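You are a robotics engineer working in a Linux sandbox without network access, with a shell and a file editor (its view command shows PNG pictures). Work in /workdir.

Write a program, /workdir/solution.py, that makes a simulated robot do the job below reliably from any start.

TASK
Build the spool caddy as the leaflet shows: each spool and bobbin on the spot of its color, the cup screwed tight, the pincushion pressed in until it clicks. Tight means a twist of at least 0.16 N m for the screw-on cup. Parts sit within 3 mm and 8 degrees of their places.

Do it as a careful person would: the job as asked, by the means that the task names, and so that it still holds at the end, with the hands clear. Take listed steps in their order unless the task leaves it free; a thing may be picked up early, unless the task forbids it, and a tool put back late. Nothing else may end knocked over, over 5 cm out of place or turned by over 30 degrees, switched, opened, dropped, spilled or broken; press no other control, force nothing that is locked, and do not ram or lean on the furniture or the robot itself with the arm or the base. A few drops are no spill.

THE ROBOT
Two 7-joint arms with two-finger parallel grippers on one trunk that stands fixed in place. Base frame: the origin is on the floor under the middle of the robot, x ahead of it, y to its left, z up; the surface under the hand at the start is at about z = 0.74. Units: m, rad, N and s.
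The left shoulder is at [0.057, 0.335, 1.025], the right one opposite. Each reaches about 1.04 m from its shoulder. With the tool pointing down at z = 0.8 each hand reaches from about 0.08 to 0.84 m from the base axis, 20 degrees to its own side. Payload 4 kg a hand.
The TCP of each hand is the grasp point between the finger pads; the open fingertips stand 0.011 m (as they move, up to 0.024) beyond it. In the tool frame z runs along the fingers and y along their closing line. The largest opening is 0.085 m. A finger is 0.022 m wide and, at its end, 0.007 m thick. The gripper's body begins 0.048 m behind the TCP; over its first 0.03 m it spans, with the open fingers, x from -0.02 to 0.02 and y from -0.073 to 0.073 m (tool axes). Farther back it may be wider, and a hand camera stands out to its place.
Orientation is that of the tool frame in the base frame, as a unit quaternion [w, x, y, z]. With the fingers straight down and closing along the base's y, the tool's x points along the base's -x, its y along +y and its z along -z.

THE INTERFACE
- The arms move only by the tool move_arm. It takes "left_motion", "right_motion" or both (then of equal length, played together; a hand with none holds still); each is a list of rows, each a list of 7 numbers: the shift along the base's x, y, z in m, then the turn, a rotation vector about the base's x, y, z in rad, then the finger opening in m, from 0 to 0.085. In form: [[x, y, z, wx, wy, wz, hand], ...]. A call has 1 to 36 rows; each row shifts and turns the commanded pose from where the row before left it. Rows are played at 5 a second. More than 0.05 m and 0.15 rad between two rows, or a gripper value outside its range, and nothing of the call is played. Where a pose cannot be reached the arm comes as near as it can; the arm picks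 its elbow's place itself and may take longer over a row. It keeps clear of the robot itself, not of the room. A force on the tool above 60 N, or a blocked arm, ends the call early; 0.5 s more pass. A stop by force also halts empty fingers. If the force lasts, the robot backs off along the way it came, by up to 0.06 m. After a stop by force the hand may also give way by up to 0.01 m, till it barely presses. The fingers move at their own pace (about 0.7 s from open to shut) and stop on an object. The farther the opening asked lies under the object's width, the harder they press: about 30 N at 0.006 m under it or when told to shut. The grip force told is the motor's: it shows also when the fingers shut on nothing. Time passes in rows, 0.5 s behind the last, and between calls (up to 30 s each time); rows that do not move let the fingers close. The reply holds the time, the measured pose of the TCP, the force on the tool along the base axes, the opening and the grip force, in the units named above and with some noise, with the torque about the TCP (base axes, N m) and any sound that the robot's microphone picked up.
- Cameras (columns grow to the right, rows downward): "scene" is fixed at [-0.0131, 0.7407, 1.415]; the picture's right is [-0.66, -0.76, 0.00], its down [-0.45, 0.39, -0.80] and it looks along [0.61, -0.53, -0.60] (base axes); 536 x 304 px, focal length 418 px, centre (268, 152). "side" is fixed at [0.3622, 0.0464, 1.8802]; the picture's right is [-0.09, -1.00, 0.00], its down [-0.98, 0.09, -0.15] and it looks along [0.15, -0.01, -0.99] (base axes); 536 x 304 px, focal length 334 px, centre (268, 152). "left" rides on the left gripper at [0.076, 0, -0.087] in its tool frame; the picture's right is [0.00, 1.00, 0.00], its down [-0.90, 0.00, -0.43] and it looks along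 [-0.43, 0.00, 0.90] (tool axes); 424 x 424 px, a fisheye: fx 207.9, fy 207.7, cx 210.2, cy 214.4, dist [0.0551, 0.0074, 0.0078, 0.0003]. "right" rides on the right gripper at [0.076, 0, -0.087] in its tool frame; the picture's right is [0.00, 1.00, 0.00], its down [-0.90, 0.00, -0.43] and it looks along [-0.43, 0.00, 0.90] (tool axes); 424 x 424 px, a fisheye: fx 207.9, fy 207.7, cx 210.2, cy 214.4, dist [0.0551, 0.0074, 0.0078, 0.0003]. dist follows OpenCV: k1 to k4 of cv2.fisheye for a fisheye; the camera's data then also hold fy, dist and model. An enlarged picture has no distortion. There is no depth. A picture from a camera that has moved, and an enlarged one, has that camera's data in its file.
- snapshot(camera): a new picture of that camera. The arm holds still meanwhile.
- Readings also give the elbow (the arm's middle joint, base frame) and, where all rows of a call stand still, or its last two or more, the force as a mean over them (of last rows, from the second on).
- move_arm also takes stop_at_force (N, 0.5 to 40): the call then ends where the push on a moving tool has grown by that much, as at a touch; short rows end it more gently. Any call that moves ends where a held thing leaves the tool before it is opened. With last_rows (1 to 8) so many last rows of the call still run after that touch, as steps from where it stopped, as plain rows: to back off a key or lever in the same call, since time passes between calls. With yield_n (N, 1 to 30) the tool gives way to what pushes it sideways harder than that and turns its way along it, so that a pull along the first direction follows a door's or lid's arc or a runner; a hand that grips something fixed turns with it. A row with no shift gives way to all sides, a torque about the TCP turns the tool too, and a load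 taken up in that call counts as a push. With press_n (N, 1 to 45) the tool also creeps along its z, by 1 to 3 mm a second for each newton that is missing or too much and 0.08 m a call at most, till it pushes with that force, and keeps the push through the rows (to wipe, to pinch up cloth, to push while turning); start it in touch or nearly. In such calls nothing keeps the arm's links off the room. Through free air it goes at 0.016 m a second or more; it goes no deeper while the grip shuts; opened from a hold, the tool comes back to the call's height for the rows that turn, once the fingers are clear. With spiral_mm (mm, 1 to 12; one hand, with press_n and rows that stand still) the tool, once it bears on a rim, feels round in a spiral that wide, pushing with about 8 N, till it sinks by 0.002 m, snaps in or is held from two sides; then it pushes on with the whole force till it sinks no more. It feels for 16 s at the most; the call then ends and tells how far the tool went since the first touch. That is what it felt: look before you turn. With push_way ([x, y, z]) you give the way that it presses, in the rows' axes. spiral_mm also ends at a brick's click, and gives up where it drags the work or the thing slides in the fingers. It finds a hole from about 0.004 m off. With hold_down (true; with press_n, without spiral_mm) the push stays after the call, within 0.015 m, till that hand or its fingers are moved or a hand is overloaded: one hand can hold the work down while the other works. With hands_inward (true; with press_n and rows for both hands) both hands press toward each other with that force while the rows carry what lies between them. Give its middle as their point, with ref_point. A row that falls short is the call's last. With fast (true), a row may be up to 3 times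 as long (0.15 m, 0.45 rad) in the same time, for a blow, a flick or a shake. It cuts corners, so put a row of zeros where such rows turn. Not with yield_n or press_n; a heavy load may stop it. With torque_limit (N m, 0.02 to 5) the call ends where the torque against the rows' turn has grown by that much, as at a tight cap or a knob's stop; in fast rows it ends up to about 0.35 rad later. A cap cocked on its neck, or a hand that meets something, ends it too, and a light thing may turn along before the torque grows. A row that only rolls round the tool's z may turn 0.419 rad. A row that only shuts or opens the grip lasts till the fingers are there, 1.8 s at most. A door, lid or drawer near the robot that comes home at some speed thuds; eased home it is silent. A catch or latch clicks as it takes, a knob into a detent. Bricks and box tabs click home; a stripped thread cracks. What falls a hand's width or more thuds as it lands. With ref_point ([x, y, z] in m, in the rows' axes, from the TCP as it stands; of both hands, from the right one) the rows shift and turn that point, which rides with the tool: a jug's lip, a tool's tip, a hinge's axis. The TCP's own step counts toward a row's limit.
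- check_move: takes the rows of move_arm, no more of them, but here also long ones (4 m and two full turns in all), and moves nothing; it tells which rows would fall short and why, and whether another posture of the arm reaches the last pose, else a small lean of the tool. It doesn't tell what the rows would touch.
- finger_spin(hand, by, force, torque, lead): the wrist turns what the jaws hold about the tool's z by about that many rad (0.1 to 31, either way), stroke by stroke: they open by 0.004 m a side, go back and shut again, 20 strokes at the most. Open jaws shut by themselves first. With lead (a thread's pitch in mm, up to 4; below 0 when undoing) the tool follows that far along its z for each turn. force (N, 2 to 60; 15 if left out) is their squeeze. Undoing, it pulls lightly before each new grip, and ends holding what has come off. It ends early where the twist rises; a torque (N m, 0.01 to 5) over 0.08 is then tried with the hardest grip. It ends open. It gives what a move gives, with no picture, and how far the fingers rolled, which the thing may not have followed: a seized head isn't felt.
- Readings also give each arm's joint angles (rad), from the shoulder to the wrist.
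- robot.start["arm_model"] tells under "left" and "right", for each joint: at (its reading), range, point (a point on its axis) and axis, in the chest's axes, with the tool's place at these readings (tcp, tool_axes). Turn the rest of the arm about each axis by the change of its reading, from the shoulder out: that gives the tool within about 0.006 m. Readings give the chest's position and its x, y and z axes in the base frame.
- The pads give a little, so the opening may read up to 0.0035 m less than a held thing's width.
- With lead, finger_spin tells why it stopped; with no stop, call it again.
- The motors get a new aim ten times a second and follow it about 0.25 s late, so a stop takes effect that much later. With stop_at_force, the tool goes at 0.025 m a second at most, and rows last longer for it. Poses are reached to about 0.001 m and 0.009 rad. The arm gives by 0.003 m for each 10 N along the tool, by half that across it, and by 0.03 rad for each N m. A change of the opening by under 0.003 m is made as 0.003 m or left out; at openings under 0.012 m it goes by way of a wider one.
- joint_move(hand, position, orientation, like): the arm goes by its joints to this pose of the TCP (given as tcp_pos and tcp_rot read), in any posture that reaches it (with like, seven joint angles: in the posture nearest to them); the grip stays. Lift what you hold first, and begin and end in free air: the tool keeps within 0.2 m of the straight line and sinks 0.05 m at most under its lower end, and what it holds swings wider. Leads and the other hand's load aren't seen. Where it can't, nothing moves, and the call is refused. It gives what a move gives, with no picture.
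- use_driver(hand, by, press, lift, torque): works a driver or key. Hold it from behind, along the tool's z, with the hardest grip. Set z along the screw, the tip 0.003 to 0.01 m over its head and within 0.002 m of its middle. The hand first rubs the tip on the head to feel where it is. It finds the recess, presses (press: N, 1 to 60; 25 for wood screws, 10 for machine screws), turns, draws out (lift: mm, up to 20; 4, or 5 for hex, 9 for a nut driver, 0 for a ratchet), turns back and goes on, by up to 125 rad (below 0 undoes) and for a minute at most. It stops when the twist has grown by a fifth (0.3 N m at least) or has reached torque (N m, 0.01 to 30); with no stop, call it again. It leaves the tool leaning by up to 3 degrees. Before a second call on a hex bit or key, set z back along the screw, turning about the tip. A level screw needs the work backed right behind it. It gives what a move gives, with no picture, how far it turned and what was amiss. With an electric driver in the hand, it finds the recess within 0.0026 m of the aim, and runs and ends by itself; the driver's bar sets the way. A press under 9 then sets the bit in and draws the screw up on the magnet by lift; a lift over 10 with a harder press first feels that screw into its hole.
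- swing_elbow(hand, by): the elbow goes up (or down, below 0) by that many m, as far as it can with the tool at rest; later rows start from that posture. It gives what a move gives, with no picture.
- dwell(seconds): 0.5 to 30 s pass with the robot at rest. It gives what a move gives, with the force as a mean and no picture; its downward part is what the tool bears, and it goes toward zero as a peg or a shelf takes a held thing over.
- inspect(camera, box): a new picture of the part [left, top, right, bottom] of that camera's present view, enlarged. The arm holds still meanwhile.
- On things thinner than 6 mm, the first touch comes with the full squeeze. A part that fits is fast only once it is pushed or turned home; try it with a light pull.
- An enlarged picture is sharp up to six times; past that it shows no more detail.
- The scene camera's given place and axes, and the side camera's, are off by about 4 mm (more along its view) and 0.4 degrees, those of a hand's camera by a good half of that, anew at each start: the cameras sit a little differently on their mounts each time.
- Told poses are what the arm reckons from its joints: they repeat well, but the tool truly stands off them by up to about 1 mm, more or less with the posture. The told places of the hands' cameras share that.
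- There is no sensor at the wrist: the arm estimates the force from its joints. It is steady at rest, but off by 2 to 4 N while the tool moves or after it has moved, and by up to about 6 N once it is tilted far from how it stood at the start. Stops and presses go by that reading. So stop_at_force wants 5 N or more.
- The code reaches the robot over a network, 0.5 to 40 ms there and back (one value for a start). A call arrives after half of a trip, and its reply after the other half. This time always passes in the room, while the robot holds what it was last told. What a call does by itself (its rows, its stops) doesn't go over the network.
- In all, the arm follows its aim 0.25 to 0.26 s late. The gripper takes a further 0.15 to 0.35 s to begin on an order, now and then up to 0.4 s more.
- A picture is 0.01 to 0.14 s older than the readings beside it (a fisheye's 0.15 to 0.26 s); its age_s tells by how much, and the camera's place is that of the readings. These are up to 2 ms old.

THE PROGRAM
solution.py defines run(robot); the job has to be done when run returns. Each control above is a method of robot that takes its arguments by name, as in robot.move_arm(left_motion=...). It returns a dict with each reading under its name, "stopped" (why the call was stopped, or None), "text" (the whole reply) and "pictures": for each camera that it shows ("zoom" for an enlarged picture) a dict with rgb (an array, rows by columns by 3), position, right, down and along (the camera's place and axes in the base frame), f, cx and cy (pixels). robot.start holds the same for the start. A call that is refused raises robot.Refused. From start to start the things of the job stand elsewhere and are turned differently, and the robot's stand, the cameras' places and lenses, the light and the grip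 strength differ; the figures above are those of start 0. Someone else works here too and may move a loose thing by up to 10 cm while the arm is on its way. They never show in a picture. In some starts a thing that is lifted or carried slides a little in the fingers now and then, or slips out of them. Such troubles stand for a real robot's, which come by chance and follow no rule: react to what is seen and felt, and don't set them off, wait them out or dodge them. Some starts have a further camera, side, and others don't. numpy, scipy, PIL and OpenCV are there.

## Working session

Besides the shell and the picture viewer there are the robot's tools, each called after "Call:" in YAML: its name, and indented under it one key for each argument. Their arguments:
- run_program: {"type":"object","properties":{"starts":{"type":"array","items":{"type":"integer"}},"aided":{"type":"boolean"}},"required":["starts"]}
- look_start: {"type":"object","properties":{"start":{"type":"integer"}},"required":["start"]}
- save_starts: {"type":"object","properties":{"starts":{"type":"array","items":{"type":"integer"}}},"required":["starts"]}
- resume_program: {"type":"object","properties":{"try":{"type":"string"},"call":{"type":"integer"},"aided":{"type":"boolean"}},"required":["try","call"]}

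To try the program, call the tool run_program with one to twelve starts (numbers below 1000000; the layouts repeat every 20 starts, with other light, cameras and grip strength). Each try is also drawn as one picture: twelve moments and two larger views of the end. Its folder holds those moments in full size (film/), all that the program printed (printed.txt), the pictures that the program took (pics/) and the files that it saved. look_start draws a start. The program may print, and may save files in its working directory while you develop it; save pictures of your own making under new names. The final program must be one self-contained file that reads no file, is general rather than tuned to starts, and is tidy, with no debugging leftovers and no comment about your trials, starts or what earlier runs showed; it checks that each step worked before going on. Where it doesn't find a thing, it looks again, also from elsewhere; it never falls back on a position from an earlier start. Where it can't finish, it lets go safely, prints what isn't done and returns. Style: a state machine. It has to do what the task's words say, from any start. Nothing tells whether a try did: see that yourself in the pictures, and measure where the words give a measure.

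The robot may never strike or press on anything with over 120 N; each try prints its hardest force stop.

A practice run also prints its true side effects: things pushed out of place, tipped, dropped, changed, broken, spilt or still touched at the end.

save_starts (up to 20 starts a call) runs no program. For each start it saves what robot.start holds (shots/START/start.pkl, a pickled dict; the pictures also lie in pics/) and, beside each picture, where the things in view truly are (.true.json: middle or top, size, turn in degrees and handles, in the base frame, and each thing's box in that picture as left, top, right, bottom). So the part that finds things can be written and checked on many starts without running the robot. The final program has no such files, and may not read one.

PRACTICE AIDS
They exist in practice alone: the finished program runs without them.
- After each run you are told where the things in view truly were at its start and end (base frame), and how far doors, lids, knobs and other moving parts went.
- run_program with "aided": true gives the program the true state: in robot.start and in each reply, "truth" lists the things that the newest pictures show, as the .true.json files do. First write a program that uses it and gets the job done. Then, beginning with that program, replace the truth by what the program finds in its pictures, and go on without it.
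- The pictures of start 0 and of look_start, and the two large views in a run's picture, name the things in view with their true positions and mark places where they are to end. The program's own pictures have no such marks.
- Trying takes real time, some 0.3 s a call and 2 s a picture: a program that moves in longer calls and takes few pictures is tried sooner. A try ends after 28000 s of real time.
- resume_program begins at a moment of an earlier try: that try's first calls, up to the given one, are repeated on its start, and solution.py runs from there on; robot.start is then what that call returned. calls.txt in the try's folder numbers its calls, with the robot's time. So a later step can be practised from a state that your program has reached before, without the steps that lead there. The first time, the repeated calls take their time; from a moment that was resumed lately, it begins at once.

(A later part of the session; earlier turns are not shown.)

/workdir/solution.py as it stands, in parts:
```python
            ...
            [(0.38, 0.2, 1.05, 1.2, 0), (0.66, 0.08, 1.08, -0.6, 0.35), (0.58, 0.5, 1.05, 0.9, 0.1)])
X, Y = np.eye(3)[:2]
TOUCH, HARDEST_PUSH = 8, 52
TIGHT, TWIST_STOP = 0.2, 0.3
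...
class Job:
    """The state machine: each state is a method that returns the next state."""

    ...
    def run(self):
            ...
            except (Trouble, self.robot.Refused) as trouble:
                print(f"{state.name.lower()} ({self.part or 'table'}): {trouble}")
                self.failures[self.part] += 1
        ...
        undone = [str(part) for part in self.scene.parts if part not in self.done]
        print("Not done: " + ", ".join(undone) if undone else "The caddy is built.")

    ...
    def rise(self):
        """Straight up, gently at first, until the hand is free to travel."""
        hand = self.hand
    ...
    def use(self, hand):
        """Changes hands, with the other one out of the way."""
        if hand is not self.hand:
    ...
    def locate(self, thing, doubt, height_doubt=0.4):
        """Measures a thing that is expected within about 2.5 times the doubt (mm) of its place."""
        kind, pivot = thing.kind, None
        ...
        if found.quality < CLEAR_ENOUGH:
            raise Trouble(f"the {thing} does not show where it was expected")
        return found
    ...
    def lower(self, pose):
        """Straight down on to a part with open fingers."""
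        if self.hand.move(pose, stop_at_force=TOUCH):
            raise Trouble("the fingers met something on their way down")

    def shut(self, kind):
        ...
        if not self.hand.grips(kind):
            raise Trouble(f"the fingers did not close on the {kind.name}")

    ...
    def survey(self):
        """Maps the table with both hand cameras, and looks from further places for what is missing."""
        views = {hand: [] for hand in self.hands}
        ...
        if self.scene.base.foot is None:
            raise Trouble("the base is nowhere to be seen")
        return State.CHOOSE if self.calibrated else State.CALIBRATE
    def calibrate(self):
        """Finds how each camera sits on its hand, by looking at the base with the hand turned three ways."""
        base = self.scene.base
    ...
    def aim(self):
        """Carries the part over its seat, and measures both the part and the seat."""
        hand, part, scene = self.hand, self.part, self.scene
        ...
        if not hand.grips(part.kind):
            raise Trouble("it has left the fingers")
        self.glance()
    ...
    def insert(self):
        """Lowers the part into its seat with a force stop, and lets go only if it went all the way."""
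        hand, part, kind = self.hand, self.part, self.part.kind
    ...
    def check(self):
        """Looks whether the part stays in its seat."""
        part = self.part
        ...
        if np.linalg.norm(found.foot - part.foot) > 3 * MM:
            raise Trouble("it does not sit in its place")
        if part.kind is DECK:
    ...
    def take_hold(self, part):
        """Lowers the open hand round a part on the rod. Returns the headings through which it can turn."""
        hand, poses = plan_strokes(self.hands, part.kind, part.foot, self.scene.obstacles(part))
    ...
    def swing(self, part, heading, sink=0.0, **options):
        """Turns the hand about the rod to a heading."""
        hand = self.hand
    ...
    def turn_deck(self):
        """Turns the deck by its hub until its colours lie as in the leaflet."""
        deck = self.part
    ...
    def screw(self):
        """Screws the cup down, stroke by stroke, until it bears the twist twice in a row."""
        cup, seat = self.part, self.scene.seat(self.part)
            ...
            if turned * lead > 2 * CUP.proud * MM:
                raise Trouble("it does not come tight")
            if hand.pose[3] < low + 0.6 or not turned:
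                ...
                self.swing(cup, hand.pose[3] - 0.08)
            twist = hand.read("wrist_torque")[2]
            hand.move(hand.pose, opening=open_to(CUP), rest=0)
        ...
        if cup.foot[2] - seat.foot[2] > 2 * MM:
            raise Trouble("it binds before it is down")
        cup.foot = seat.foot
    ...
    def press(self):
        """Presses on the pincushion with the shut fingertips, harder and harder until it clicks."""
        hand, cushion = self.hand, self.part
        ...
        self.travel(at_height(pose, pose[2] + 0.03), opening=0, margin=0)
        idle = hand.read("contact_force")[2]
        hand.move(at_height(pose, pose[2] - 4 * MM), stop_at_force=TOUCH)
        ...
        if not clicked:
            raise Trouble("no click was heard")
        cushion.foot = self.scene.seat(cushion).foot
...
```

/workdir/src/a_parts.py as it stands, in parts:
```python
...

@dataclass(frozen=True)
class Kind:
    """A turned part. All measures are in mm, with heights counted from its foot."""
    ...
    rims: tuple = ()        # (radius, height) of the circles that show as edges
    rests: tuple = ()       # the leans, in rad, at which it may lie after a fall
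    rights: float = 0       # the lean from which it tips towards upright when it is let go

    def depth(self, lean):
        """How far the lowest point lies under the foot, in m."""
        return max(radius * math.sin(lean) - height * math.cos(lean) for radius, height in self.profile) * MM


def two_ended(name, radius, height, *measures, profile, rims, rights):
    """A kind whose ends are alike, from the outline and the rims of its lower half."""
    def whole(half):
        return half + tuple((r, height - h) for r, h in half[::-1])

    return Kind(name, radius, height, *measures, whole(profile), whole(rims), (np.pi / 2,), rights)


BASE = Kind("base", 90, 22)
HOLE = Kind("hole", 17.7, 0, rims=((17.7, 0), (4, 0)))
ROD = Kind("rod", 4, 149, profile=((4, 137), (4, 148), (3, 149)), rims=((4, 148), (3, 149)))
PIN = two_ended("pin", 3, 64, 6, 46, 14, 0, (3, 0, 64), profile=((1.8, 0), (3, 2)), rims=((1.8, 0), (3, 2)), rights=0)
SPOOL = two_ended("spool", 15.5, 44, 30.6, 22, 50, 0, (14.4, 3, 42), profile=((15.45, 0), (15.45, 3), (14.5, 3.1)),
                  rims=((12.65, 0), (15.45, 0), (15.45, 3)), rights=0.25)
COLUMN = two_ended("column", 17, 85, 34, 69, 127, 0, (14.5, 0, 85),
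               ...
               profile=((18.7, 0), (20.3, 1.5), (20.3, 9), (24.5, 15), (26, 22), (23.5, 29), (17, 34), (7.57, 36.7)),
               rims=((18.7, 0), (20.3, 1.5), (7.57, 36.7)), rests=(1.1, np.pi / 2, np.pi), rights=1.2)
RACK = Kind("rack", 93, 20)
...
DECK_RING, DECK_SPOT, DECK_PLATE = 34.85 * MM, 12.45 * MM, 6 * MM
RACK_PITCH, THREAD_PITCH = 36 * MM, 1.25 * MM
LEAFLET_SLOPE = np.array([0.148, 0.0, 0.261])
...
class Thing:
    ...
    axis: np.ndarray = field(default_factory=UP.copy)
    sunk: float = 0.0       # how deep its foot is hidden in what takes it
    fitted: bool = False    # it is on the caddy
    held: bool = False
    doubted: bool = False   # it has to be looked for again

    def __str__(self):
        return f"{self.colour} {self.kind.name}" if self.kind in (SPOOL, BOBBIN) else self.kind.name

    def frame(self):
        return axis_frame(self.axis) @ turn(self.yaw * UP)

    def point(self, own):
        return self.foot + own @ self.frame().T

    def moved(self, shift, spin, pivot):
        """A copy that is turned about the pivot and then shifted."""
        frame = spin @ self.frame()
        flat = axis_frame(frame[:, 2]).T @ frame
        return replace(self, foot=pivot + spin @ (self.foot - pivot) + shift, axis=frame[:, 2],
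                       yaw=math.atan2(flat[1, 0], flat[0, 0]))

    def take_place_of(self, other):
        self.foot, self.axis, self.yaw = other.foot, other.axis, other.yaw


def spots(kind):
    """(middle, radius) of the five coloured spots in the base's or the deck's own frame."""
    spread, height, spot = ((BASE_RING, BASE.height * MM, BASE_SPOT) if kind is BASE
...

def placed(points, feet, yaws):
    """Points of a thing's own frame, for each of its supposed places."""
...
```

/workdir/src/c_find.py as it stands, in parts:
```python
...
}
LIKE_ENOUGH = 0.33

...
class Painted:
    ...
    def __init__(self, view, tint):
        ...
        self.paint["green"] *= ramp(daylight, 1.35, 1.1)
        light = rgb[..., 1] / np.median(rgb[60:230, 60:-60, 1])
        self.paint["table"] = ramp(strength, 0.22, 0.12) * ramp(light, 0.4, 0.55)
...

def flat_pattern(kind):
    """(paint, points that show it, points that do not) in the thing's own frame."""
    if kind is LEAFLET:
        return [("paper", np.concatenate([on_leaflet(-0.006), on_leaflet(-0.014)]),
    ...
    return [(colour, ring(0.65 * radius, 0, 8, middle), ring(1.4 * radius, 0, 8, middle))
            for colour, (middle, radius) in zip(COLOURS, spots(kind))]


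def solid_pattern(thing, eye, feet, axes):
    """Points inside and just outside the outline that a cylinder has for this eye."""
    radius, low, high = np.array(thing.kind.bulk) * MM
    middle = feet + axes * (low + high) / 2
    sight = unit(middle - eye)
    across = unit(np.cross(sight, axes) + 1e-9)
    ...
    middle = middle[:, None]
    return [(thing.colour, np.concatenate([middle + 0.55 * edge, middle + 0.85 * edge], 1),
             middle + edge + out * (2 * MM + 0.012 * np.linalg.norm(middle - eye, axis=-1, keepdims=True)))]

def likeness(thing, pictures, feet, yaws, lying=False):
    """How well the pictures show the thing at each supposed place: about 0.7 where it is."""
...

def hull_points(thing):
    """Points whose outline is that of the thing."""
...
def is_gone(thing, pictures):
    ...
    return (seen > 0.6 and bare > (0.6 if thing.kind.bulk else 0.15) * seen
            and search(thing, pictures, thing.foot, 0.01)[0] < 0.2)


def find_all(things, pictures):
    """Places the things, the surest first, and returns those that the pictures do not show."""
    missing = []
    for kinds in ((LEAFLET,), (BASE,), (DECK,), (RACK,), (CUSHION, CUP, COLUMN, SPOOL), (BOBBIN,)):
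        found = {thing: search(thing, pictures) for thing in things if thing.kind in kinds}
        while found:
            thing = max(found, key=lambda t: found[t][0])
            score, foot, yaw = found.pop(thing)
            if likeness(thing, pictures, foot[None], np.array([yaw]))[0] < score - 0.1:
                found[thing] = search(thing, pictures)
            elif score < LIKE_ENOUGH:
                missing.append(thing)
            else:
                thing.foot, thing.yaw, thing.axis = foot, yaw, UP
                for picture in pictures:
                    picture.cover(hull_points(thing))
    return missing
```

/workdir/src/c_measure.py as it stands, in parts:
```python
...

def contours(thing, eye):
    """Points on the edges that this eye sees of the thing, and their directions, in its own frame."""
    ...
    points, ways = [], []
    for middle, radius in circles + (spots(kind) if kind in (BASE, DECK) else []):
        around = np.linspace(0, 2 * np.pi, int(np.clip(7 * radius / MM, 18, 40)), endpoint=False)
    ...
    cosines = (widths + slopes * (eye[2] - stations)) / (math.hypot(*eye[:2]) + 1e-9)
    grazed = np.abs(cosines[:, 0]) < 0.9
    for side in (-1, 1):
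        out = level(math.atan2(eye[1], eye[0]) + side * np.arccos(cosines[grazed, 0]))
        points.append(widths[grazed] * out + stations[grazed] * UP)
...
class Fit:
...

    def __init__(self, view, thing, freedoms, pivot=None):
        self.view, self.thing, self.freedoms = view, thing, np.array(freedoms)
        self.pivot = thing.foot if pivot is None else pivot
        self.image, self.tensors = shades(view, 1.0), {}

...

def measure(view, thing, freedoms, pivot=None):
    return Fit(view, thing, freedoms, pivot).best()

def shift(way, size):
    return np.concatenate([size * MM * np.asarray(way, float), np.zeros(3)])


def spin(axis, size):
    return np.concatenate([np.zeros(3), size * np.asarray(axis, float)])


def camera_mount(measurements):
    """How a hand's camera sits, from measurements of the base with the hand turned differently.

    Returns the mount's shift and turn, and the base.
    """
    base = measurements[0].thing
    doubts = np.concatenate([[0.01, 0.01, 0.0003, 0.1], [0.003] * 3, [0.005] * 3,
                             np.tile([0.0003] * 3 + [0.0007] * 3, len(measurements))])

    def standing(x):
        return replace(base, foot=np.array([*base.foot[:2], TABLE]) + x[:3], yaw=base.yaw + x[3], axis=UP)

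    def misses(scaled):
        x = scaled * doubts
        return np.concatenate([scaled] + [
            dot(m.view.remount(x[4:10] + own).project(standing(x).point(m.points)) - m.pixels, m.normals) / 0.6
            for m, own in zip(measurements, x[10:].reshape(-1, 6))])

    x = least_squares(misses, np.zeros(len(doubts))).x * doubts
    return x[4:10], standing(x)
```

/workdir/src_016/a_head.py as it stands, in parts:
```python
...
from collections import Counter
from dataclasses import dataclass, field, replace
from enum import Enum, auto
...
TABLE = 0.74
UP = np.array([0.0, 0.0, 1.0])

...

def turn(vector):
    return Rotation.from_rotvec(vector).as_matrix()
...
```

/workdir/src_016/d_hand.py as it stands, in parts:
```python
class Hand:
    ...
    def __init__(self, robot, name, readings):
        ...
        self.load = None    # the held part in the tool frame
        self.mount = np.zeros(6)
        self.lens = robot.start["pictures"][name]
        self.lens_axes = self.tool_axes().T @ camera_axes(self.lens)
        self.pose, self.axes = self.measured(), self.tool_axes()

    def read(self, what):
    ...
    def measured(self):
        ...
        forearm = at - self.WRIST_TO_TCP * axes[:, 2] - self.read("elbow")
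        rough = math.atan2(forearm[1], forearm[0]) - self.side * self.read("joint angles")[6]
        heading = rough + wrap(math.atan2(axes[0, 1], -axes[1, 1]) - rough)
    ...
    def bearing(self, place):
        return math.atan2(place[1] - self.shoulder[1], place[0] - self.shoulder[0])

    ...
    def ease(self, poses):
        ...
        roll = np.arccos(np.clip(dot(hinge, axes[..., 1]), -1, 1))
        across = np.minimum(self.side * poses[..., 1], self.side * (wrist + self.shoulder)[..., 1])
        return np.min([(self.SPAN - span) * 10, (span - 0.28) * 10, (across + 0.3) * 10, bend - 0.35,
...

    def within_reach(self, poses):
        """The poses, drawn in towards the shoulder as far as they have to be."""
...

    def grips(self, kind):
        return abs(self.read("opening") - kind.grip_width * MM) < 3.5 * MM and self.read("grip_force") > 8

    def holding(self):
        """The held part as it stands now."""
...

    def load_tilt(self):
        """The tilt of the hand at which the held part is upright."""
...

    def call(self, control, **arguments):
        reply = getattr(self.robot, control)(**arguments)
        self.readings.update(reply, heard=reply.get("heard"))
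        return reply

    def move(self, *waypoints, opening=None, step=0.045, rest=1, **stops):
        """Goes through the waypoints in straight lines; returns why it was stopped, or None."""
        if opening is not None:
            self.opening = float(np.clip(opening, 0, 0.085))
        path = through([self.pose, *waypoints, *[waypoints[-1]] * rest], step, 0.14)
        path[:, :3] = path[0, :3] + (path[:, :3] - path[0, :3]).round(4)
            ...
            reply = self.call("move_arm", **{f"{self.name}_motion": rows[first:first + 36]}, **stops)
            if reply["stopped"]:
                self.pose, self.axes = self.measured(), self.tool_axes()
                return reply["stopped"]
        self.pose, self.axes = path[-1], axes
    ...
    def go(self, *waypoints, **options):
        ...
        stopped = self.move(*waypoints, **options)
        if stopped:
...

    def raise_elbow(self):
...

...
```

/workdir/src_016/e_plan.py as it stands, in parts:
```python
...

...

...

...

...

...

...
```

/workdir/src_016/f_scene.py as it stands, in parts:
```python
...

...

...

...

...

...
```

```bash
cd /workdir && rm -rf src_019 && cp -r src src_019 && cat > tmp/e3.py <<'E'
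import sys; sys.path.insert(0,'dev')
from ed import *
f='a_parts.py'
between(f,'    rests: tuple = ()','BASE = Kind','''    rests: tuple = ()       # the leans, in rad, at which it may lie after a fall

    @property
    def middle(self):
        """The height of its bulk's middle, in m."""
        return np.mean(self.bulk[1:] or 0) * MM

    def depth(self, leans):
        """How far the lowest point lies under the foot at these leans, in m."""
        return np.max([radius * np.sin(leans) - height * np.cos(leans)
                       for radius, height in self.profile or [(0, 0)]], axis=0) * MM


def two_ended(name, radius, height, *measures, profile, rims):
    """A kind whose ends are alike, from the outline and the rims of its lower half."""
    def whole(half):
        return half + tuple((r, height - h) for r, h in half[::-1])

    return Kind(name, radius, height, *measures, whole(profile), whole(rims), (np.pi / 2,))


''')
for r in ('0','0.25','0.1','0.55','1.6','1.2'): sub(f,', rights=%s)'%r,')')
sub(f,'rests=(1.1, np.pi / 2, np.pi)','rests=(1.3, np.pi)')
sub(f,'''RACK_PITCH, THREAD_PITCH = 36 * MM, 1.25 * MM''','''SPOOL_LABEL, RACK_PITCH, THREAD_PITCH = 12.65 * MM, 36 * MM, 1.25 * MM''')
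between(f,'    sunk: float = 0.0','    def frame','''    sunk: float = 0.0       # how deep its foot is hidden in what takes it
    spooled: tuple = ()     # the colours of the spots that carry a spool
    fitted: bool = False    # it is on the caddy
    held: bool = False
    lost: bool = False      # it has to be looked for, and the foot is where it was last known

    def __str__(self):
        return f"{self.colour} {self.kind.name}" if self.kind in (SPOOL, BOBBIN) else self.kind.name

    @property
    def lean(self):
        return math.acos(np.clip(self.axis[2], -1, 1))

    @property
    def upright(self):
        return self.lean < 0.3

    @property
    def bottom(self):
        return self.foot[2] - self.kind.depth(self.lean)

    def discs(self):
        """(middle, radius) of the five coloured discs that show on a base or a deck, in its own frame."""
        return [(middle + SPOOL.height * MM * UP, SPOOL_LABEL) if colour in self.spooled else (middle, radius)
                for colour, (middle, radius) in zip(COLOURS, spots(self.kind))]

''')
sub(f,'''    def take_place_of(self, other):
        self.foot, self.axis, self.yaw = other.foot, other.axis, other.yaw
''','''    def take_place_of(self, other):
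        self.foot, self.axis, self.yaw, self.sunk = other.foot, other.axis, other.yaw, other.sunk
''')
sub(f,'''def placed(points''','''def stances(kind, guesses, floor):
    """Feet and axes for rows (x, y, lean, yaw) that tell where the middle of a thing is and how it lies."""
    leans = guesses[:, 2:3]
    axes = level(guesses[:, 3]) * np.sin(leans) + UP * np.cos(leans)
    return np.column_stack([guesses[:, :2] - axes[:, :2] * kind.middle,
                            floor(guesses[:, :2]) + kind.depth(leans[:, 0])]), axes


def supposed(thing, guess, floor):
    """A copy of the thing that lies as the guess (x, y, lean, yaw) has it."""
    feet, axes = stances(thing.kind, np.array([guess], float), floor)
    return replace(thing, foot=feet[0], axis=axes[0], yaw=guess[3], sunk=0.0)


def bare_table(places):
    return np.full(len(places), TABLE)


def placed(points''')

f='c_find.py'
sub(f,'''        light = rgb[..., 1] /''','''        streaks = cv2.morphologyEx(-colour[..., 1].astype(np.float32), cv2.MORPH_TOPHAT, np.ones((9, 9), np.uint8))
        self.paint["brass"] = ramp(streaks, 0.08, 0.3) * ramp(np.abs(hue + 80), 45, 25)
        light = rgb[..., 1] /''')
sub(f,'''def flat_pattern(kind):
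    """(paint, points that show it, points that do not) in the thing's own frame."""
''','''def flat_pattern(thing):
    """(paint, points that show it, points that do not) in the thing's own frame."""
    kind = thing.kind
''')
sub(f,'zip(COLOURS, spots(kind))]','zip(COLOURS, thing.discs())]')
sub(f,'''    middle = feet + axes * (low + high) / 2
''','''    middle = feet + axes * thing.kind.middle
''')
sub(f,'''    return [(thing.colour, np.concatenate([middle''','''    return [(paint_of(thing), np.concatenate([middle''')
sub(f,'''def solid_pattern(''','''def paint_of(thing):
    return "brass" if thing.kind is PIN else thing.colour


def solid_pattern(''')
between(f,'def likeness(','def hull_points','''def likeness(thing, pictures, guesses, floor=bare_table):
    """How well the pictures show the thing at each guess (x, y, lean, yaw): about 0.7 where it is."""
    feet, axes = stances(thing.kind, guesses, floor)
    totals = 0
    for picture in pictures:
        if thing.kind.bulk:
            pattern = solid_pattern(thing, picture.view.place, feet, axes)
        else:
            pattern = [(paint, placed(inside, feet, guesses[:, 3]), placed(outside, feet, guesses[:, 3]))
                       for paint, inside, outside in flat_pattern(thing)]
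        totals = totals + np.array([[picture.sums(paint, inside), picture.sums(paint, outside),
                                     picture.sums("table", outside)]
                                    for paint, inside, outside in pattern])
    shares = totals[:, :, 0] / (totals[:, :, 1] + 0.08 * len(pictures))
    borne = np.where(floor(guesses[:, :2]) > TABLE, 1, ramp(shares[0, 2], 0.1, 0.45)) if thing.kind.bulk else 1
    return (shares[:, 0] - shares[:, 1]).mean(0) * borne


def grid(*axes):
    return np.stack(np.meshgrid(*axes, indexing="ij"), -1).reshape(-1, len(axes))


def hints(thing, pictures, guesses, floor):
    """The guesses at which a few points show the right paint."""
    kind = thing.kind
    if kind.bulk:
        marks = [(paint_of(thing), ring(0.6 * kind.bulk[0] * MM, 0, 3), 1200)]
    else:
        marks = [(paint, inside[::len(inside) // 4 + 1], keep)
                 for (paint, inside, _), keep in zip(flat_pattern(thing)[::3], (6000, 1500))]
    for paint, points, keep in marks:
        feet, axes = stances(kind, guesses, floor)
        points = placed(points, feet + axes * kind.middle, guesses[:, 3])
        shown, seen = sum(picture.sums(paint, points) for picture in pictures)
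        guesses = guesses[np.argsort(-shown / (seen + 0.08 * len(pictures)))[:keep]]
    return guesses


def search(thing, pictures, floor=bare_table, leans=(0,), area=((0.2, 1.06), (-0.78, 0.8))):
    """The likeness and the guess (x, y, lean, yaw) with which the pictures show the thing best."""
    kind = thing.kind
    step = {LEAFLET: 0.012, RACK: 0.012, BASE: 0.012, PIN: 0.003}.get(kind, 0.006)
    yaws = np.arange(-0.4, 0.41, 0.08) if kind is LEAFLET else np.arange(30 if kind in (BASE, DECK) else 15) * np.pi / 15
    guesses = grid(*[np.arange(*span, step) for span in area], leans, [0] if kind.bulk else yaws)
    guesses = hints(thing, pictures, guesses, floor)
    lying = guesses[guesses[:, 2] > 0][:400]
    guesses = np.vstack([guesses, *[lying + [0, 0, 0, yaw] for yaw in yaws[1:]]])
    nudges = grid(*[[-step, 0, step]] * 2, [0], [-1, 0, 1] * np.diff(yaws[:2]))
    for scale in (0.5, 0.25, 0.12, 0):
        scores = likeness(thing, pictures, guesses, floor)
        best = guesses[np.argsort(-scores)[:12]]
        guesses = (best[:, None] + nudges * scale).reshape(-1, 4)
    return scores.max(), best[0]


''')
sub(f,'search(thing, pictures, thing.foot, 0.01)[0] < 0.2','search(thing, pictures, area=thing.foot[:2, None] + [-0.006, 0.007])[0] < 0.2')
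between(f,'def find_all(',None,'''def find_all(things, pictures):
    """Places things that stand on the table, the surest first. Those that do not show count as lost."""
    for kinds in ((LEAFLET,), (BASE,), (DECK,), (RACK,), (CUSHION, CUP, COLUMN, SPOOL), (BOBBIN,)):
        found = {thing: search(thing, pictures) for thing in things if thing.kind in kinds}
        while found:
            thing = max(found, key=lambda t: found[t][0])
            score, guess = found.pop(thing)
            thing.foot, thing.lost = None, True
            if likeness(thing, pictures, guess[None])[0] < score - 0.1:
                found[thing] = search(thing, pictures)
            elif score > LIKE_ENOUGH:
                thing.take_place_of(supposed(thing, guess, bare_table))
                thing.lost = False
                for picture in pictures:
                    picture.cover(hull_points(thing))


''')
f='c_measure.py'
sub(f,'(spots(kind) if kind in (BASE, DECK) else [])','(thing.discs() if kind in (BASE, DECK) else [])')
sub(f,'''    grazed = np.abs(cosines[:, 0]) < 0.9
''','''    grazed = (np.abs(cosines[:, 0]) < 0.9) & (kind is not CUSHION)     # its lobes have no steady outline
''')
E
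python3 tmp/e3.py && cat tmp/m1.py tmp/t3.py | head -70; ls -la tmp/*.py | head -30
```

```text
import sys,time,pickle; sys.path.insert(0,'dev')
from data import *
S=module('a','b','c','d','e'); np.set_printoptions(precision=2,suppress=True,linewidth=200)
from scipy.spatial.transform import Rotation as Rot
L=pickle.load(open('runs/007_start0/log.pkl','rb')); M=pickle.load(open('tmp/M.pkl','rb'))
Z=[]
for i,(n,k,r) in enumerate(L):
    if 'left_tcp_pos' in r: last=r
    if n=='inspect':
        h=k['camera']; q=last[h+'_tcp_rot']; Z.append((S.View(r['pictures']['zoom'],M[h]),np.array(last[h+'_tcp_pos']),Rot.from_quat([*q[1:],q[0]]).as_matrix()))
T=S.Thing; A=np.array; B=A([0.6529,0.0996,0.74]); sp=B+0.0688*S.level(3.15)+[0,0,0.022]
def draw(v,*things):
    im=cv2.resize(v.rgb,(600,600),interpolation=cv2.INTER_CUBIC)
    for t,c in zip(things,[(255,0,255),(0,255,0)]):
        for u in (v.project(t.point(S.contours(t,v.place)[0]))+0.5)*600/424-0.5: cv2.circle(im,tuple((u*16).astype(int)),16,c,-1,cv2.LINE_AA,4)
    return im
ims=[]
def held(i,kind,drop):
    v,p,R=Z[i]; t=T(kind,'red',p-[0,0,drop]); t0=time.time()
    m=S.measure(v,t,[S.shift(R[:,0],1.2),S.shift(R[:,2],1.2),S.shift(R[:,1],0.4),S.spin(R[:,1],0.015),S.spin(R[:,0],0.004)],2,pivot=p+R[:,2]*0.015)
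    print(i,kind.name,'held q',round(m.quality,2),(m.thing.foot-t.foot)@R*1000,m.thing.axis@R,round(time.time()-t0,2)); ims.append(draw(v,t,m.thing))
def fixed(i,t,extra=[],pivot=None,fr=None):
    v,p,R=Z[i]
    m=S.measure(v,t,fr or [S.shift([1,0,0],2),S.shift([0,1,0],2)]+extra+[S.shift(S.UP,0.3)],2+len(extra),pivot)
    print(i,t.kind.name,'q',round(m.quality,2),(m.thing.foot-t.foot)*1000,m.thing.axis,m.thing.yaw); ims.append(draw(v,t,m.thing))
held(0,S.PIN,0.070); held(1,S.PIN,0.070); fixed(1,T(S.BASE_SPOT,'',sp)); fixed(4,T(S.PIN,'',sp-[0,0,0.014]),pivot=sp-[0,0,0.007],fr=[S.spin([1,0,0],0.04),S.spin([0,1,0],0.04),S.shift([1,0,0],0.6),S.shift([0,1,0],0.6),S.shift(S.UP,0.4)])
held(5,S.SPOOL,0.034); held(9,S.COLUMN,0.0925); fixed(11,T(S.ROD,'',B)); fixed(11,T(S.BASE,'',B,3.15),[S.spin(S.UP,0.02)])
fixed(16,T(S.DECK,'',B+[0,0,0.107],-0.9),[S.spin(S.UP,0.1)]); held(17,S.CUP,0.0325); fixed(18,T(S.CUP,'',A([0.5,0,0.74]))); fixed(16,T(S.ROD,'',B))
sheet(ims,'tmp/a.png',4,0.8)
import sys; sys.path.insert(0,'/workdir/dev')
from ov import *
ims=[]
for i in (1,4,6,7,9,10,11):
    L=pickle.load(open(f'runs/016_start{i}/log.pkl','rb'))
    for m in [m for m in meas(f'016_start{i}') if m['guess'][0]=='pincushion'][:3]:
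        ts=[t for j in range(m['call']-2,m['call']+1) for t in L[j][2].get('truth') or [] if 'cushion' in t['name']]
        if not ts or ts[-1]['tilt']>0: continue
        c=np.array(ts[-1]['centre']); foot=c-[0,0,0.019]; r=again(m); v=m['view']
        best=None
        for h in np.arange(30,46,0.1):
            p=v.on_level(r.pixels,foot[2]+h*1e-3)[:,:2]; x=np.linalg.lstsq(np.c_[2*p,np.ones(len(p))],(p*p).sum(1),rcond=None)[0]
            e=x[:2]-c[:2]
            if best is None or np.linalg.norm(e)<best[0]: best=(np.linalg.norm(e),h,np.sqrt(x[2]+x[:2]@x[:2])*1e3)
        d=v.place-c; print(i,m['state'],'slant %.2f'%(np.hypot(*d[:2])/d[2]),'side err %.1f h %.1f R %.2f'%(best[0]*1e3,best[1],best[2]))
        ims.append(draw(v,[S.replace(r.thing,foot=foot,axis=S.UP)],f'{i} {m["state"]}',480))
sheet(ims[:8],'/workdir/tmp/a.png',4)
-rw-r--r-- 1 agent agent 1444 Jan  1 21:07 tmp/a.py
-rw-r--r-- 1 agent agent 1820 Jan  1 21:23 tmp/c1.py
-rw-r--r-- 1 agent agent 1671 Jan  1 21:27 tmp/c2.py
-rw-r--r-- 1 agent agent 1826 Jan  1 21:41 tmp/d1.py
-rw-r--r-- 1 agent agent 1545 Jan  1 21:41 tmp/d2.py
-rw-r--r-- 1 agent agent 3841 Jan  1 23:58 tmp/e1.py
-rw-r--r-- 1 agent agent 4917 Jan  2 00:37 tmp/e2.py
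-rw-r--r-- 1 agent agent 8639 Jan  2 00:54 tmp/e3.py
-rw-r--r-- 1 agent agent 1208 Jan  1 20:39 tmp/g.py
-rw-r--r-- 1 agent agent  509 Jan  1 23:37 tmp/h1.py
-rw-r--r-- 1 agent agent 1010 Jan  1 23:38 tmp/h2.py
-rw-r--r-- 1 agent agent  855 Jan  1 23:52 tmp/h3.py
-rw-r--r-- 1 agent agent 1367 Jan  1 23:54 tmp/l1.py
-rw-r--r-- 1 agent agent 2169 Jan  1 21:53 tmp/m1.py
-rw-r--r-- 1 agent agent 3041 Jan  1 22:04 tmp/mock.py
-rw-r--r-- 1 agent agent  662 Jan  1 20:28 tmp/mont.py
-rw-r--r-- 1 agent agent  725 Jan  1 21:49 tmp/p1.py
-rw-r--r-- 1 agent agent 1341 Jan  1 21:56 tmp/p2.py
-rw-r--r-- 1 agent agent  647 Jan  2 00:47 tmp/p3.py
-rw-r--r-- 1 agent agent  481 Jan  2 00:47 tmp/p4.py
-rw-r--r-- 1 agent agent  522 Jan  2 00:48 tmp/p5.py
-rw-r--r-- 1 agent agent  576 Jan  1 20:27 tmp/stats.py
-rw-r--r-- 1 agent agent  579 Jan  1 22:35 tmp/t1.py
-rw-r--r-- 1 agent agent  622 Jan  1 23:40 tmp/t2.py
-rw-r--r-- 1 agent agent 1085 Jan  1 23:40 tmp/t3.py
```

```bash
cd /workdir && for r in 016_start7 016_start9 017_start16 018_start19; do grep -B5 "did not close" runs/$r/log.txt | sed -E 's/ q\[[^]]*\]//' | cut -c1-190; echo; done; python3 - <<'E'
import pickle,numpy as np,glob
# largest jumps of things that were not touched
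for run in sorted(glob.glob('runs/016_*')+glob.glob('runs/015_*')):
    L=pickle.load(open(run+'/log.pkl','rb')); seen={}; out=[]
    for i,(n,k,r) in enumerate(L):
        ts=r.get('truth') or []; names=[t['name'] for t in ts]
        for t in ts:
            if names.count(t['name'])>1 or 'pin' in t['name'].split(): continue
            c=np.array(t['centre'])
            if t['name'] in seen:
                j,c0=seen[t['name']]
                if np.linalg.norm(c-c0)>0.012 and abs(c[2]-c0[2])<0.002 and c[2]<0.8 and np.linalg.norm(c-c0)<0.12: out.append((t['name'][:22],j,i,round(float(np.linalg.norm(c-c0)),3)))
            seen[t['name']]=(i,c)
    print(run[5:],out[:5])
E
```

```text
    M cup q=0.87 d=[-0.2, 2.3, 0.5] at=[0.7583, -0.3134, 0.7405] ax=[0.0, 0.0] dyaw=0.000
== grip cup right
  #401 move_arm r n=5  t=654.7 p[0.7577, -0.3149, 0.8474] F[0.3, 0.6, 0.1] Tz-0.01 op0.0627 g0.2  
  #402 move_arm r n=3 {'stop_at_force': 8} t=658.2 p[0.7575, -0.3155, 0.777] F[0.1, 0.2, 1.6] Tz0.02 op0.0627 g0.0  
  #403 move_arm r n=1  t=659.7 p[0.7575, -0.3154, 0.7769] F[0.1, 0.2, 1.6] Tz0.01 op0.0 g23.1  
!! grip (cup): the fingers did not close on the cup

    M red spool q=0.91 d=[0.9, 1.8, -0.1] at=[0.7729, 0.2238, 0.7399] ax=[0.0, 0.0] dyaw=0.000
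== grip red spool left
  #130 move_arm l n=3  t=218.3 p[0.7713, 0.2235, 0.857] F[-0.3, 0.1, -3.1] Tz0.06 op0.0448 g0.0  
  #131 move_arm l n=3 {'stop_at_force': 8} t=221.9 p[0.7706, 0.2232, 0.7873] F[0.4, -0.2, -1.7] Tz-0.04 op0.0448 g0.2  
  #132 move_arm l n=1  t=223.2 p[0.7708, 0.2228, 0.7882] F[-0.9, -0.3, -1.4] Tz-0.01 op0.0 g25.5  
!! grip (red spool): the fingers did not close on the spool

  #72 move_arm l n=25  t=156.5 p[0.791, 0.3751, 0.8573] F[0.9, 1.1, -1.6] Tz-0.13 op0.0452 g0.1  
  #73 inspect {'camera': 'left', 'box': [168, 190, 244, 266]}
  #74 move_arm l n=3  t=157.7 p[0.7903, 0.3742, 0.8578] F[0.6, 1.3, -1.7] Tz-0.13 op0.0452 g0.1  
  #75 move_arm l n=3 {'stop_at_force': 8} t=161.2 p[0.7903, 0.3746, 0.7875] F[0.5, -0.3, -1.6] Tz0.07 op0.0452 g0.0  
  #76 move_arm l n=1  t=162.5 p[0.7903, 0.3746, 0.7876] F[0.5, -0.3, -1.6] Tz0.06 op0.0 g24.6  
!! blue spool the fingers did not close on the spool

  #83 move_arm l n=18  t=198.4 p[0.7683, 0.4206, 0.8567] F[0.2, -0.1, -1.2] Tz0.16 op0.0452 g0.1  
  #84 inspect {'camera': 'left', 'box': [171, 191, 243, 263]}
  #85 move_arm l n=3  t=199.8 p[0.764, 0.416, 0.858] F[-0.1, -0.2, -0.2] Tz0.18 op0.0452 g0.1  
  #86 move_arm l n=3 {'stop_at_force': 8} t=203.4 p[0.7645, 0.4166, 0.7875] F[0.8, -0.6, -1.3] Tz0.22 op0.0452 g0.1  
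  #87 move_arm l n=1  t=204.7 p[0.7645, 0.4169, 0.7873] F[0.9, -0.8, -1.4] Tz0.21 op0.0 g31.3  
!! red spool the fingers did not close on the spool

015_start0 []
015_start1 []
015_start2 []
016_start0 []
016_start1 []
016_start10 []
016_start11 []
016_start12 []
016_start3 []
016_start4 []
016_start5 []
016_start6 []
016_start7 [('screw-on cup', 401, 402, 0.072)]
016_start8 []
016_start9 []
```

```bash
cd /workdir && cat > tmp/e4.py <<'E'
import sys; sys.path.insert(0,'dev')
from ed import *
f='d_hand.py'
sub(f,'''        self.mount = np.zeros(6)
''','''        self.mount = np.zeros(6)
        self.heard, self.strained = "", False
''')
between(f,'        across = np.minimum(','    def within_reach','''        forward, outward = (wrist + self.shoulder)[..., 0], self.side * (wrist + self.shoulder)[..., 1]
        across = np.minimum(self.side * poses[..., 1], outward) + 0.3
        past_trunk = np.maximum(forward - 0.22, outward - 0.3)
        return np.min([10 * (self.SPAN - span), 10 * (span - 0.28), 10 * across, 10 * past_trunk,
                       bend - 0.35, 1.9 - bend, 1.7 - twist, 2.6 - roll], axis=0)

''')
between(f,'    def grips(','    def holding','''    def grips(self, kind):
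        return 0.6 * kind.grip_width < self.read("opening") / MM < kind.grip_width + 4 and self.read("grip_force") > 8

''')
between(f,'    def load_tilt(','    def move(','''    def call(self, control, **arguments):
        reply = getattr(self.robot, control)(**arguments)
        self.readings.update(reply)
        self.heard += reply.get("heard") or ""
        return reply

    def follow_readings(self):
        self.pose, self.axes = self.measured(), self.tool_axes()

''')
sub(f,'''            if reply["stopped"]:
                self.pose, self.axes = self.measured(), self.tool_axes()
''','''            if reply["stopped"] or "press_n" in stops:
                self.follow_readings()
''')
sub(f,'''            self.pose, self.axes = self.measured(), self.tool_axes()
        else:''','''            self.follow_readings()
        else:''')
sub(f,'''        if stopped:
            raise Trouble(f"the {self.name} arm was stopped: {stopped}")''','''        if stopped:
            self.strained = "blocked" in stopped
            raise Trouble(f"the {self.name} arm {stopped.split(';')[0]}")''')
sub(f,'''0.1:
            raise Trouble(f"the {self.name} arm fell''','''0.1:
            self.strained = True
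            raise Trouble(f"the {self.name} arm fell''')
sub(f,'''    def look(self):''','''    def posture(self):
        return {key: self.read(name).tolist()
                for key, name in (("position", "tcp_pos"), ("orientation", "tcp_rot"), ("like", "joint angles"))}

    def unwind(self, posture):
        """Goes by its joints from high over the table to a posture that it has had before."""
        self.strained = False
        self.move(at_height(self.pose, max(self.pose[2], posture["position"][2])))
        self.call("joint_move", hand=self.name, **posture)
        self.follow_readings()

    def look(self):''')

f='e_plan.py'
sub(f,'''HEADINGS = np''','''STEEP_TILTS = np.arange(-0.6, 1.25, 0.1)
HEADINGS = np''')
sub(f,'''NOTHING = np''','''DETOUR = 6              # the cost of putting a part down and taking it again
NOTHING = np''')
between(f,'def grip_poses(','def in_tool_frame','''def grip_spot(thing):
    """Where the lowest corners of the fingertips go for a grip."""
    kind = thing.kind
    if thing.upright:
        return thing.foot + kind.tips_at * MM * UP
    spot = thing.point((kind.tips_at * MM if kind is PIN else kind.middle) * UP)
    return at_height(spot, max(spot[2] - 10 * MM, thing.bottom + 0.7 * MM))


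def grip_poses(thing, headings, tilt):
    """The hand on a part. A tilted hand takes it with the low corners of its pads."""
    poses = np.zeros(np.shape(headings) + (5,))
    poses[..., 3], poses[..., 4] = headings, tilt
    axes, corner = frames(poses), np.clip(16 * tilt, -7, 7) * MM
    poses[..., :3] = (grip_spot(thing) + (11 * MM - abs(corner)) * abs(math.sin(tilt)) * UP + corner * axes[..., 0]
                      - fingertip(thing.kind.grip_width * MM) * axes[..., 2])
    return poses


def upright_tilt(load):
    """The tilt of the hand at which its load is upright."""
    return math.atan2(load.axis[0], -load.axis[2])


def put_poses(load, foot, headings):
    """The poses in which the load stands upright on this place."""
    poses = np.zeros(np.shape(headings) + (5,))
    poses[..., 3], poses[..., 4] = headings, upright_tilt(load)
    poses[..., :3] = foot - frames(poses) @ load.foot
    return poses


''')
between(f,'def pose_costs(','def crossing(','''def pose_costs(hand, poses, thing, obstacles):
    """How awkward each pose on a part is, with the way down to it; infinite where it won't do."""
    costs = np.full(len(poses), np.inf)
    usable = hand.ease(poses) > 0
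    poses, balls = poses[usable], hand_balls(open_to(thing.kind))
    if not len(poses):
        return costs
    near = np.vstack([obstacles[np.linalg.norm(obstacles[:, :2] - thing.foot[:2], axis=1) < 0.4], NOTHING])
    gap = clearance(poses, balls, np.vstack([near[near[:, 3] > thing.bottom + 2 * MM], NOTHING]))
    gap[clear_height(poses, balls, near, 0.5 * MM) > poses[:, 2]] = 0
    top = np.maximum(above(poses, balls, near)[:, 2], poses[:, 2] + thing.kind.entry * MM + TRAVEL_GAP)
    ease = np.minimum(hand.ease(poses), hand.ease(at_height(poses, top)))
    costs[usable] = np.where((ease > 0) & (gap > WORK_GAP),
                             ramp(ease, 0.7, 0) ** 2 + 3 * ramp(gap, 18 * MM, 0) ** 2 + 1.2 * np.abs(poses[:, 4])
                             + 0.03 * np.abs(poses[:, 3] - hand.bearing(thing.foot)), np.inf)
    return costs


''')
between(f,'@dataclass\nclass Plan','def plan_strokes','''def plan_look(hand, place, distance, side, obstacles):
    """The cost and the pose of a look at a place, from about this far off and with about this heading."""
    poses = grid([0], [0], [0], hand.bearing(place) + HEADINGS[::2], np.arange(-0.2, 0.9, 0.2))
    poses[:, :3] = place - frames(poses) @ [0.03, 0, distance]
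    rise = np.maximum(clear_height(poses, hand.balls(), obstacles) - poses[:, 2], 0)
    poses[:, 2] += rise
    costs = (np.abs(poses[:, 3] - hand.bearing(place) - side) / 2 + np.abs(poses[:, 4]) + 10 * rise
             + 30 * np.maximum(0.2 - hand.ease(poses), 0))
    return costs.min(), hand.within_reach(poses[np.argmin(costs)])


@dataclass
class Plan:
    cost: float
    hand: Hand
    stance: Thing       # the part, with that end as its foot which is to go down
    pick: np.ndarray
    goal: Thing


def ways_to_grip(hand, thing):
    """Runs of poses that all hold the thing alike, each with the thing as it is taken."""
    bearing = hand.bearing(thing.foot)
    if abs(thing.axis[2]) > 0.9:
        return [(thing, grip_poses(thing, bearing + HEADINGS, tilt))
                for tilt in (TILTS if thing.upright else STEEP_TILTS)]
    ends = [thing]
    if thing.kind in TWO_ENDED:
        ends.append(replace(thing, foot=thing.point(thing.kind.height * MM * UP), axis=-thing.axis))
    return [(end, grip_poses(end, [bearing + wrap(heading_of(way) - bearing)], tilt))
            for end in ends for way in (end.axis, -end.axis) for tilt in STEEP_TILTS]


def plan_transfer(hands, thing, goals, obstacles):
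    """The least awkward grip that takes the thing to one of the goals, or else nearer to upright; or None."""
    options = []
    for hand in hands:
        for stance, picks in ways_to_grip(hand, thing):
            costs = pose_costs(hand, picks, stance, obstacles)
            if not np.isfinite(costs).any():
                continue
            load = in_tool_frame(stance, picks[0, :3], frames(picks[0]))
            tilt = upright_tilt(load)
            left_over = abs(tilt - np.clip(tilt, -0.45, 1.1)) * (thing.kind is not PIN)
            options.append(Plan(costs.min() + DETOUR + 5 * left_over, hand, stance, picks[np.argmin(costs)], goals[0]))
            for goal in goals:
                puts = put_poses(load, goal.foot, hand.bearing(goal.foot) + HEADINGS)
                total = (costs[:, None] + pose_costs(hand, puts, goal, obstacles)
                         + turning_costs(thing, goal, puts[:, 3] - picks[:, 3:4])).min(1)
                options.append(Plan(total.min(), hand, stance, picks[np.argmin(total)], goal))
    return min(options, key=lambda plan: plan.cost, default=None)


def turning_costs(thing, goal, turns):
    return 0.03 * np.abs(turns) + 0.8 * np.abs(wrap(thing.yaw + turns - goal.yaw)) * (thing.kind is DECK)


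def plan_put(hand, goal, obstacles):
    """The least awkward pose in which the held part stands on the goal's place, or None."""
    puts = put_poses(hand.load, goal.foot, hand.bearing(goal.foot) + np.linspace(*HEADINGS[[0, -1]], 171))
    costs = pose_costs(hand, puts, goal, obstacles) + turning_costs(hand.holding(), goal, puts[:, 3] - hand.pose[3])
    return puts[np.argmin(costs)] if np.isfinite(costs.min()) else None


def plan_set_down(hand, places, obstacles):
    """A pose that has the held part on one of the places, as nearly upright as can be. A pin is laid flat."""
    load, options = hand.load, []
    wanted = upright_tilt(load)
    if load.kind is PIN:
        wanted -= math.copysign(np.pi / 2, wanted + 0.4)
    for place in places:
        for tilt in np.clip(wanted, *STEEP_TILTS[[0, -1]]) * np.array([1, 0.85, 0.7, 0.5, 0.2]):
            poses = grid([0], [0], [0], hand.bearing(place) + HEADINGS, [tilt])
            poses[:, :3] = place - frames(poses) @ load.point(load.kind.middle * UP)
            sample = load.moved(poses[0, :3], frames(poses[0]), np.zeros(3))
            poses[:, 2] = np.maximum(poses[:, 2] + TABLE - sample.bottom,
                                     clear_height(poses, hand_balls(open_to(load.kind)), [NOTHING], MM))
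            costs = pose_costs(hand, poses, replace(load, foot=place, axis=UP), obstacles) + 5 * abs(tilt - wanted)
            options.append((costs.min(), poses[np.argmin(costs)]))
    cost, pose = min(options, key=lambda option: option[0])
    if not np.isfinite(cost):
        raise Trouble("there is no room to put it down")
    return pose


''')
sub(f,'''def plan_strokes(hands, kind, foot, obstacles):''','''def plan_strokes(hands, part, obstacles):''')
sub(f,'''            poses = grip_poses(kind, foot, hand.bearing(foot) + HEADINGS, tilt)
            costs = pose_costs(hand, poses, kind, foot, obstacles)''','''            poses = grip_poses(part, hand.bearing(part.foot) + HEADINGS, tilt)
            costs = pose_costs(hand, poses, part, obstacles)''')
sub(f,'turn the {kind.name}','turn the {part}')
sub('a_head.py','''def turn(vector)''','''def heading_of(way):
    return math.atan2(way[1], way[0])


def turn(vector)''')
sub('d_hand.py','math.atan2(forearm[1], forearm[0])','heading_of(forearm)')
sub('d_hand.py','math.atan2(place[1] - self.shoulder[1], place[0] - self.shoulder[0])','heading_of(place - self.shoulder)')
sub('c_measure.py','math.atan2(eye[1], eye[0])','heading_of(eye)')
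sub('a_parts.py','math.atan2(flat[1, 0], flat[0, 0])','heading_of(flat[:, 0])')

f='f_scene.py'
sub(f,' A thing without a foot is lost.','')
sub(f,'''        return replace(part, foot=foot - sunk * UP, axis=UP, yaw=self.base.yaw + DECK_TURN)
''','''        return replace(part, foot=foot - sunk * UP, axis=UP, yaw=self.base.yaw + DECK_TURN, sunk=sunk)

    def seats(self, part):
        """The seats that are open to a part: any free hole will do for a pin."""
        return [self.seat(twin) for twin in (self.pins if part.kind is PIN and not part.fitted else [part])
                if twin is part or not twin.fitted]

    def assign(self, part, seat):
        """Gives a pin this hole, in exchange with the pin that was meant for it."""
        for pin in self.pins:
            if part.kind is PIN and pin.colour == seat.colour:
                pin.colour, part.colour = part.colour, seat.colour

    def set_fitted(self, part, fitted):
        part.fitted = fitted
        self.base.spooled = tuple(spool.colour for spool in self.spools if spool.fitted)
''')
sub(f,'self.seat(self.pins[self.spools.index(part)])','self.seat(Thing(PIN, part.colour))')
between(f,'    def lose(','    def obstacles(','''    def move_rack(self, to):
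        """Takes the rack to a new place on the map, with its pins."""
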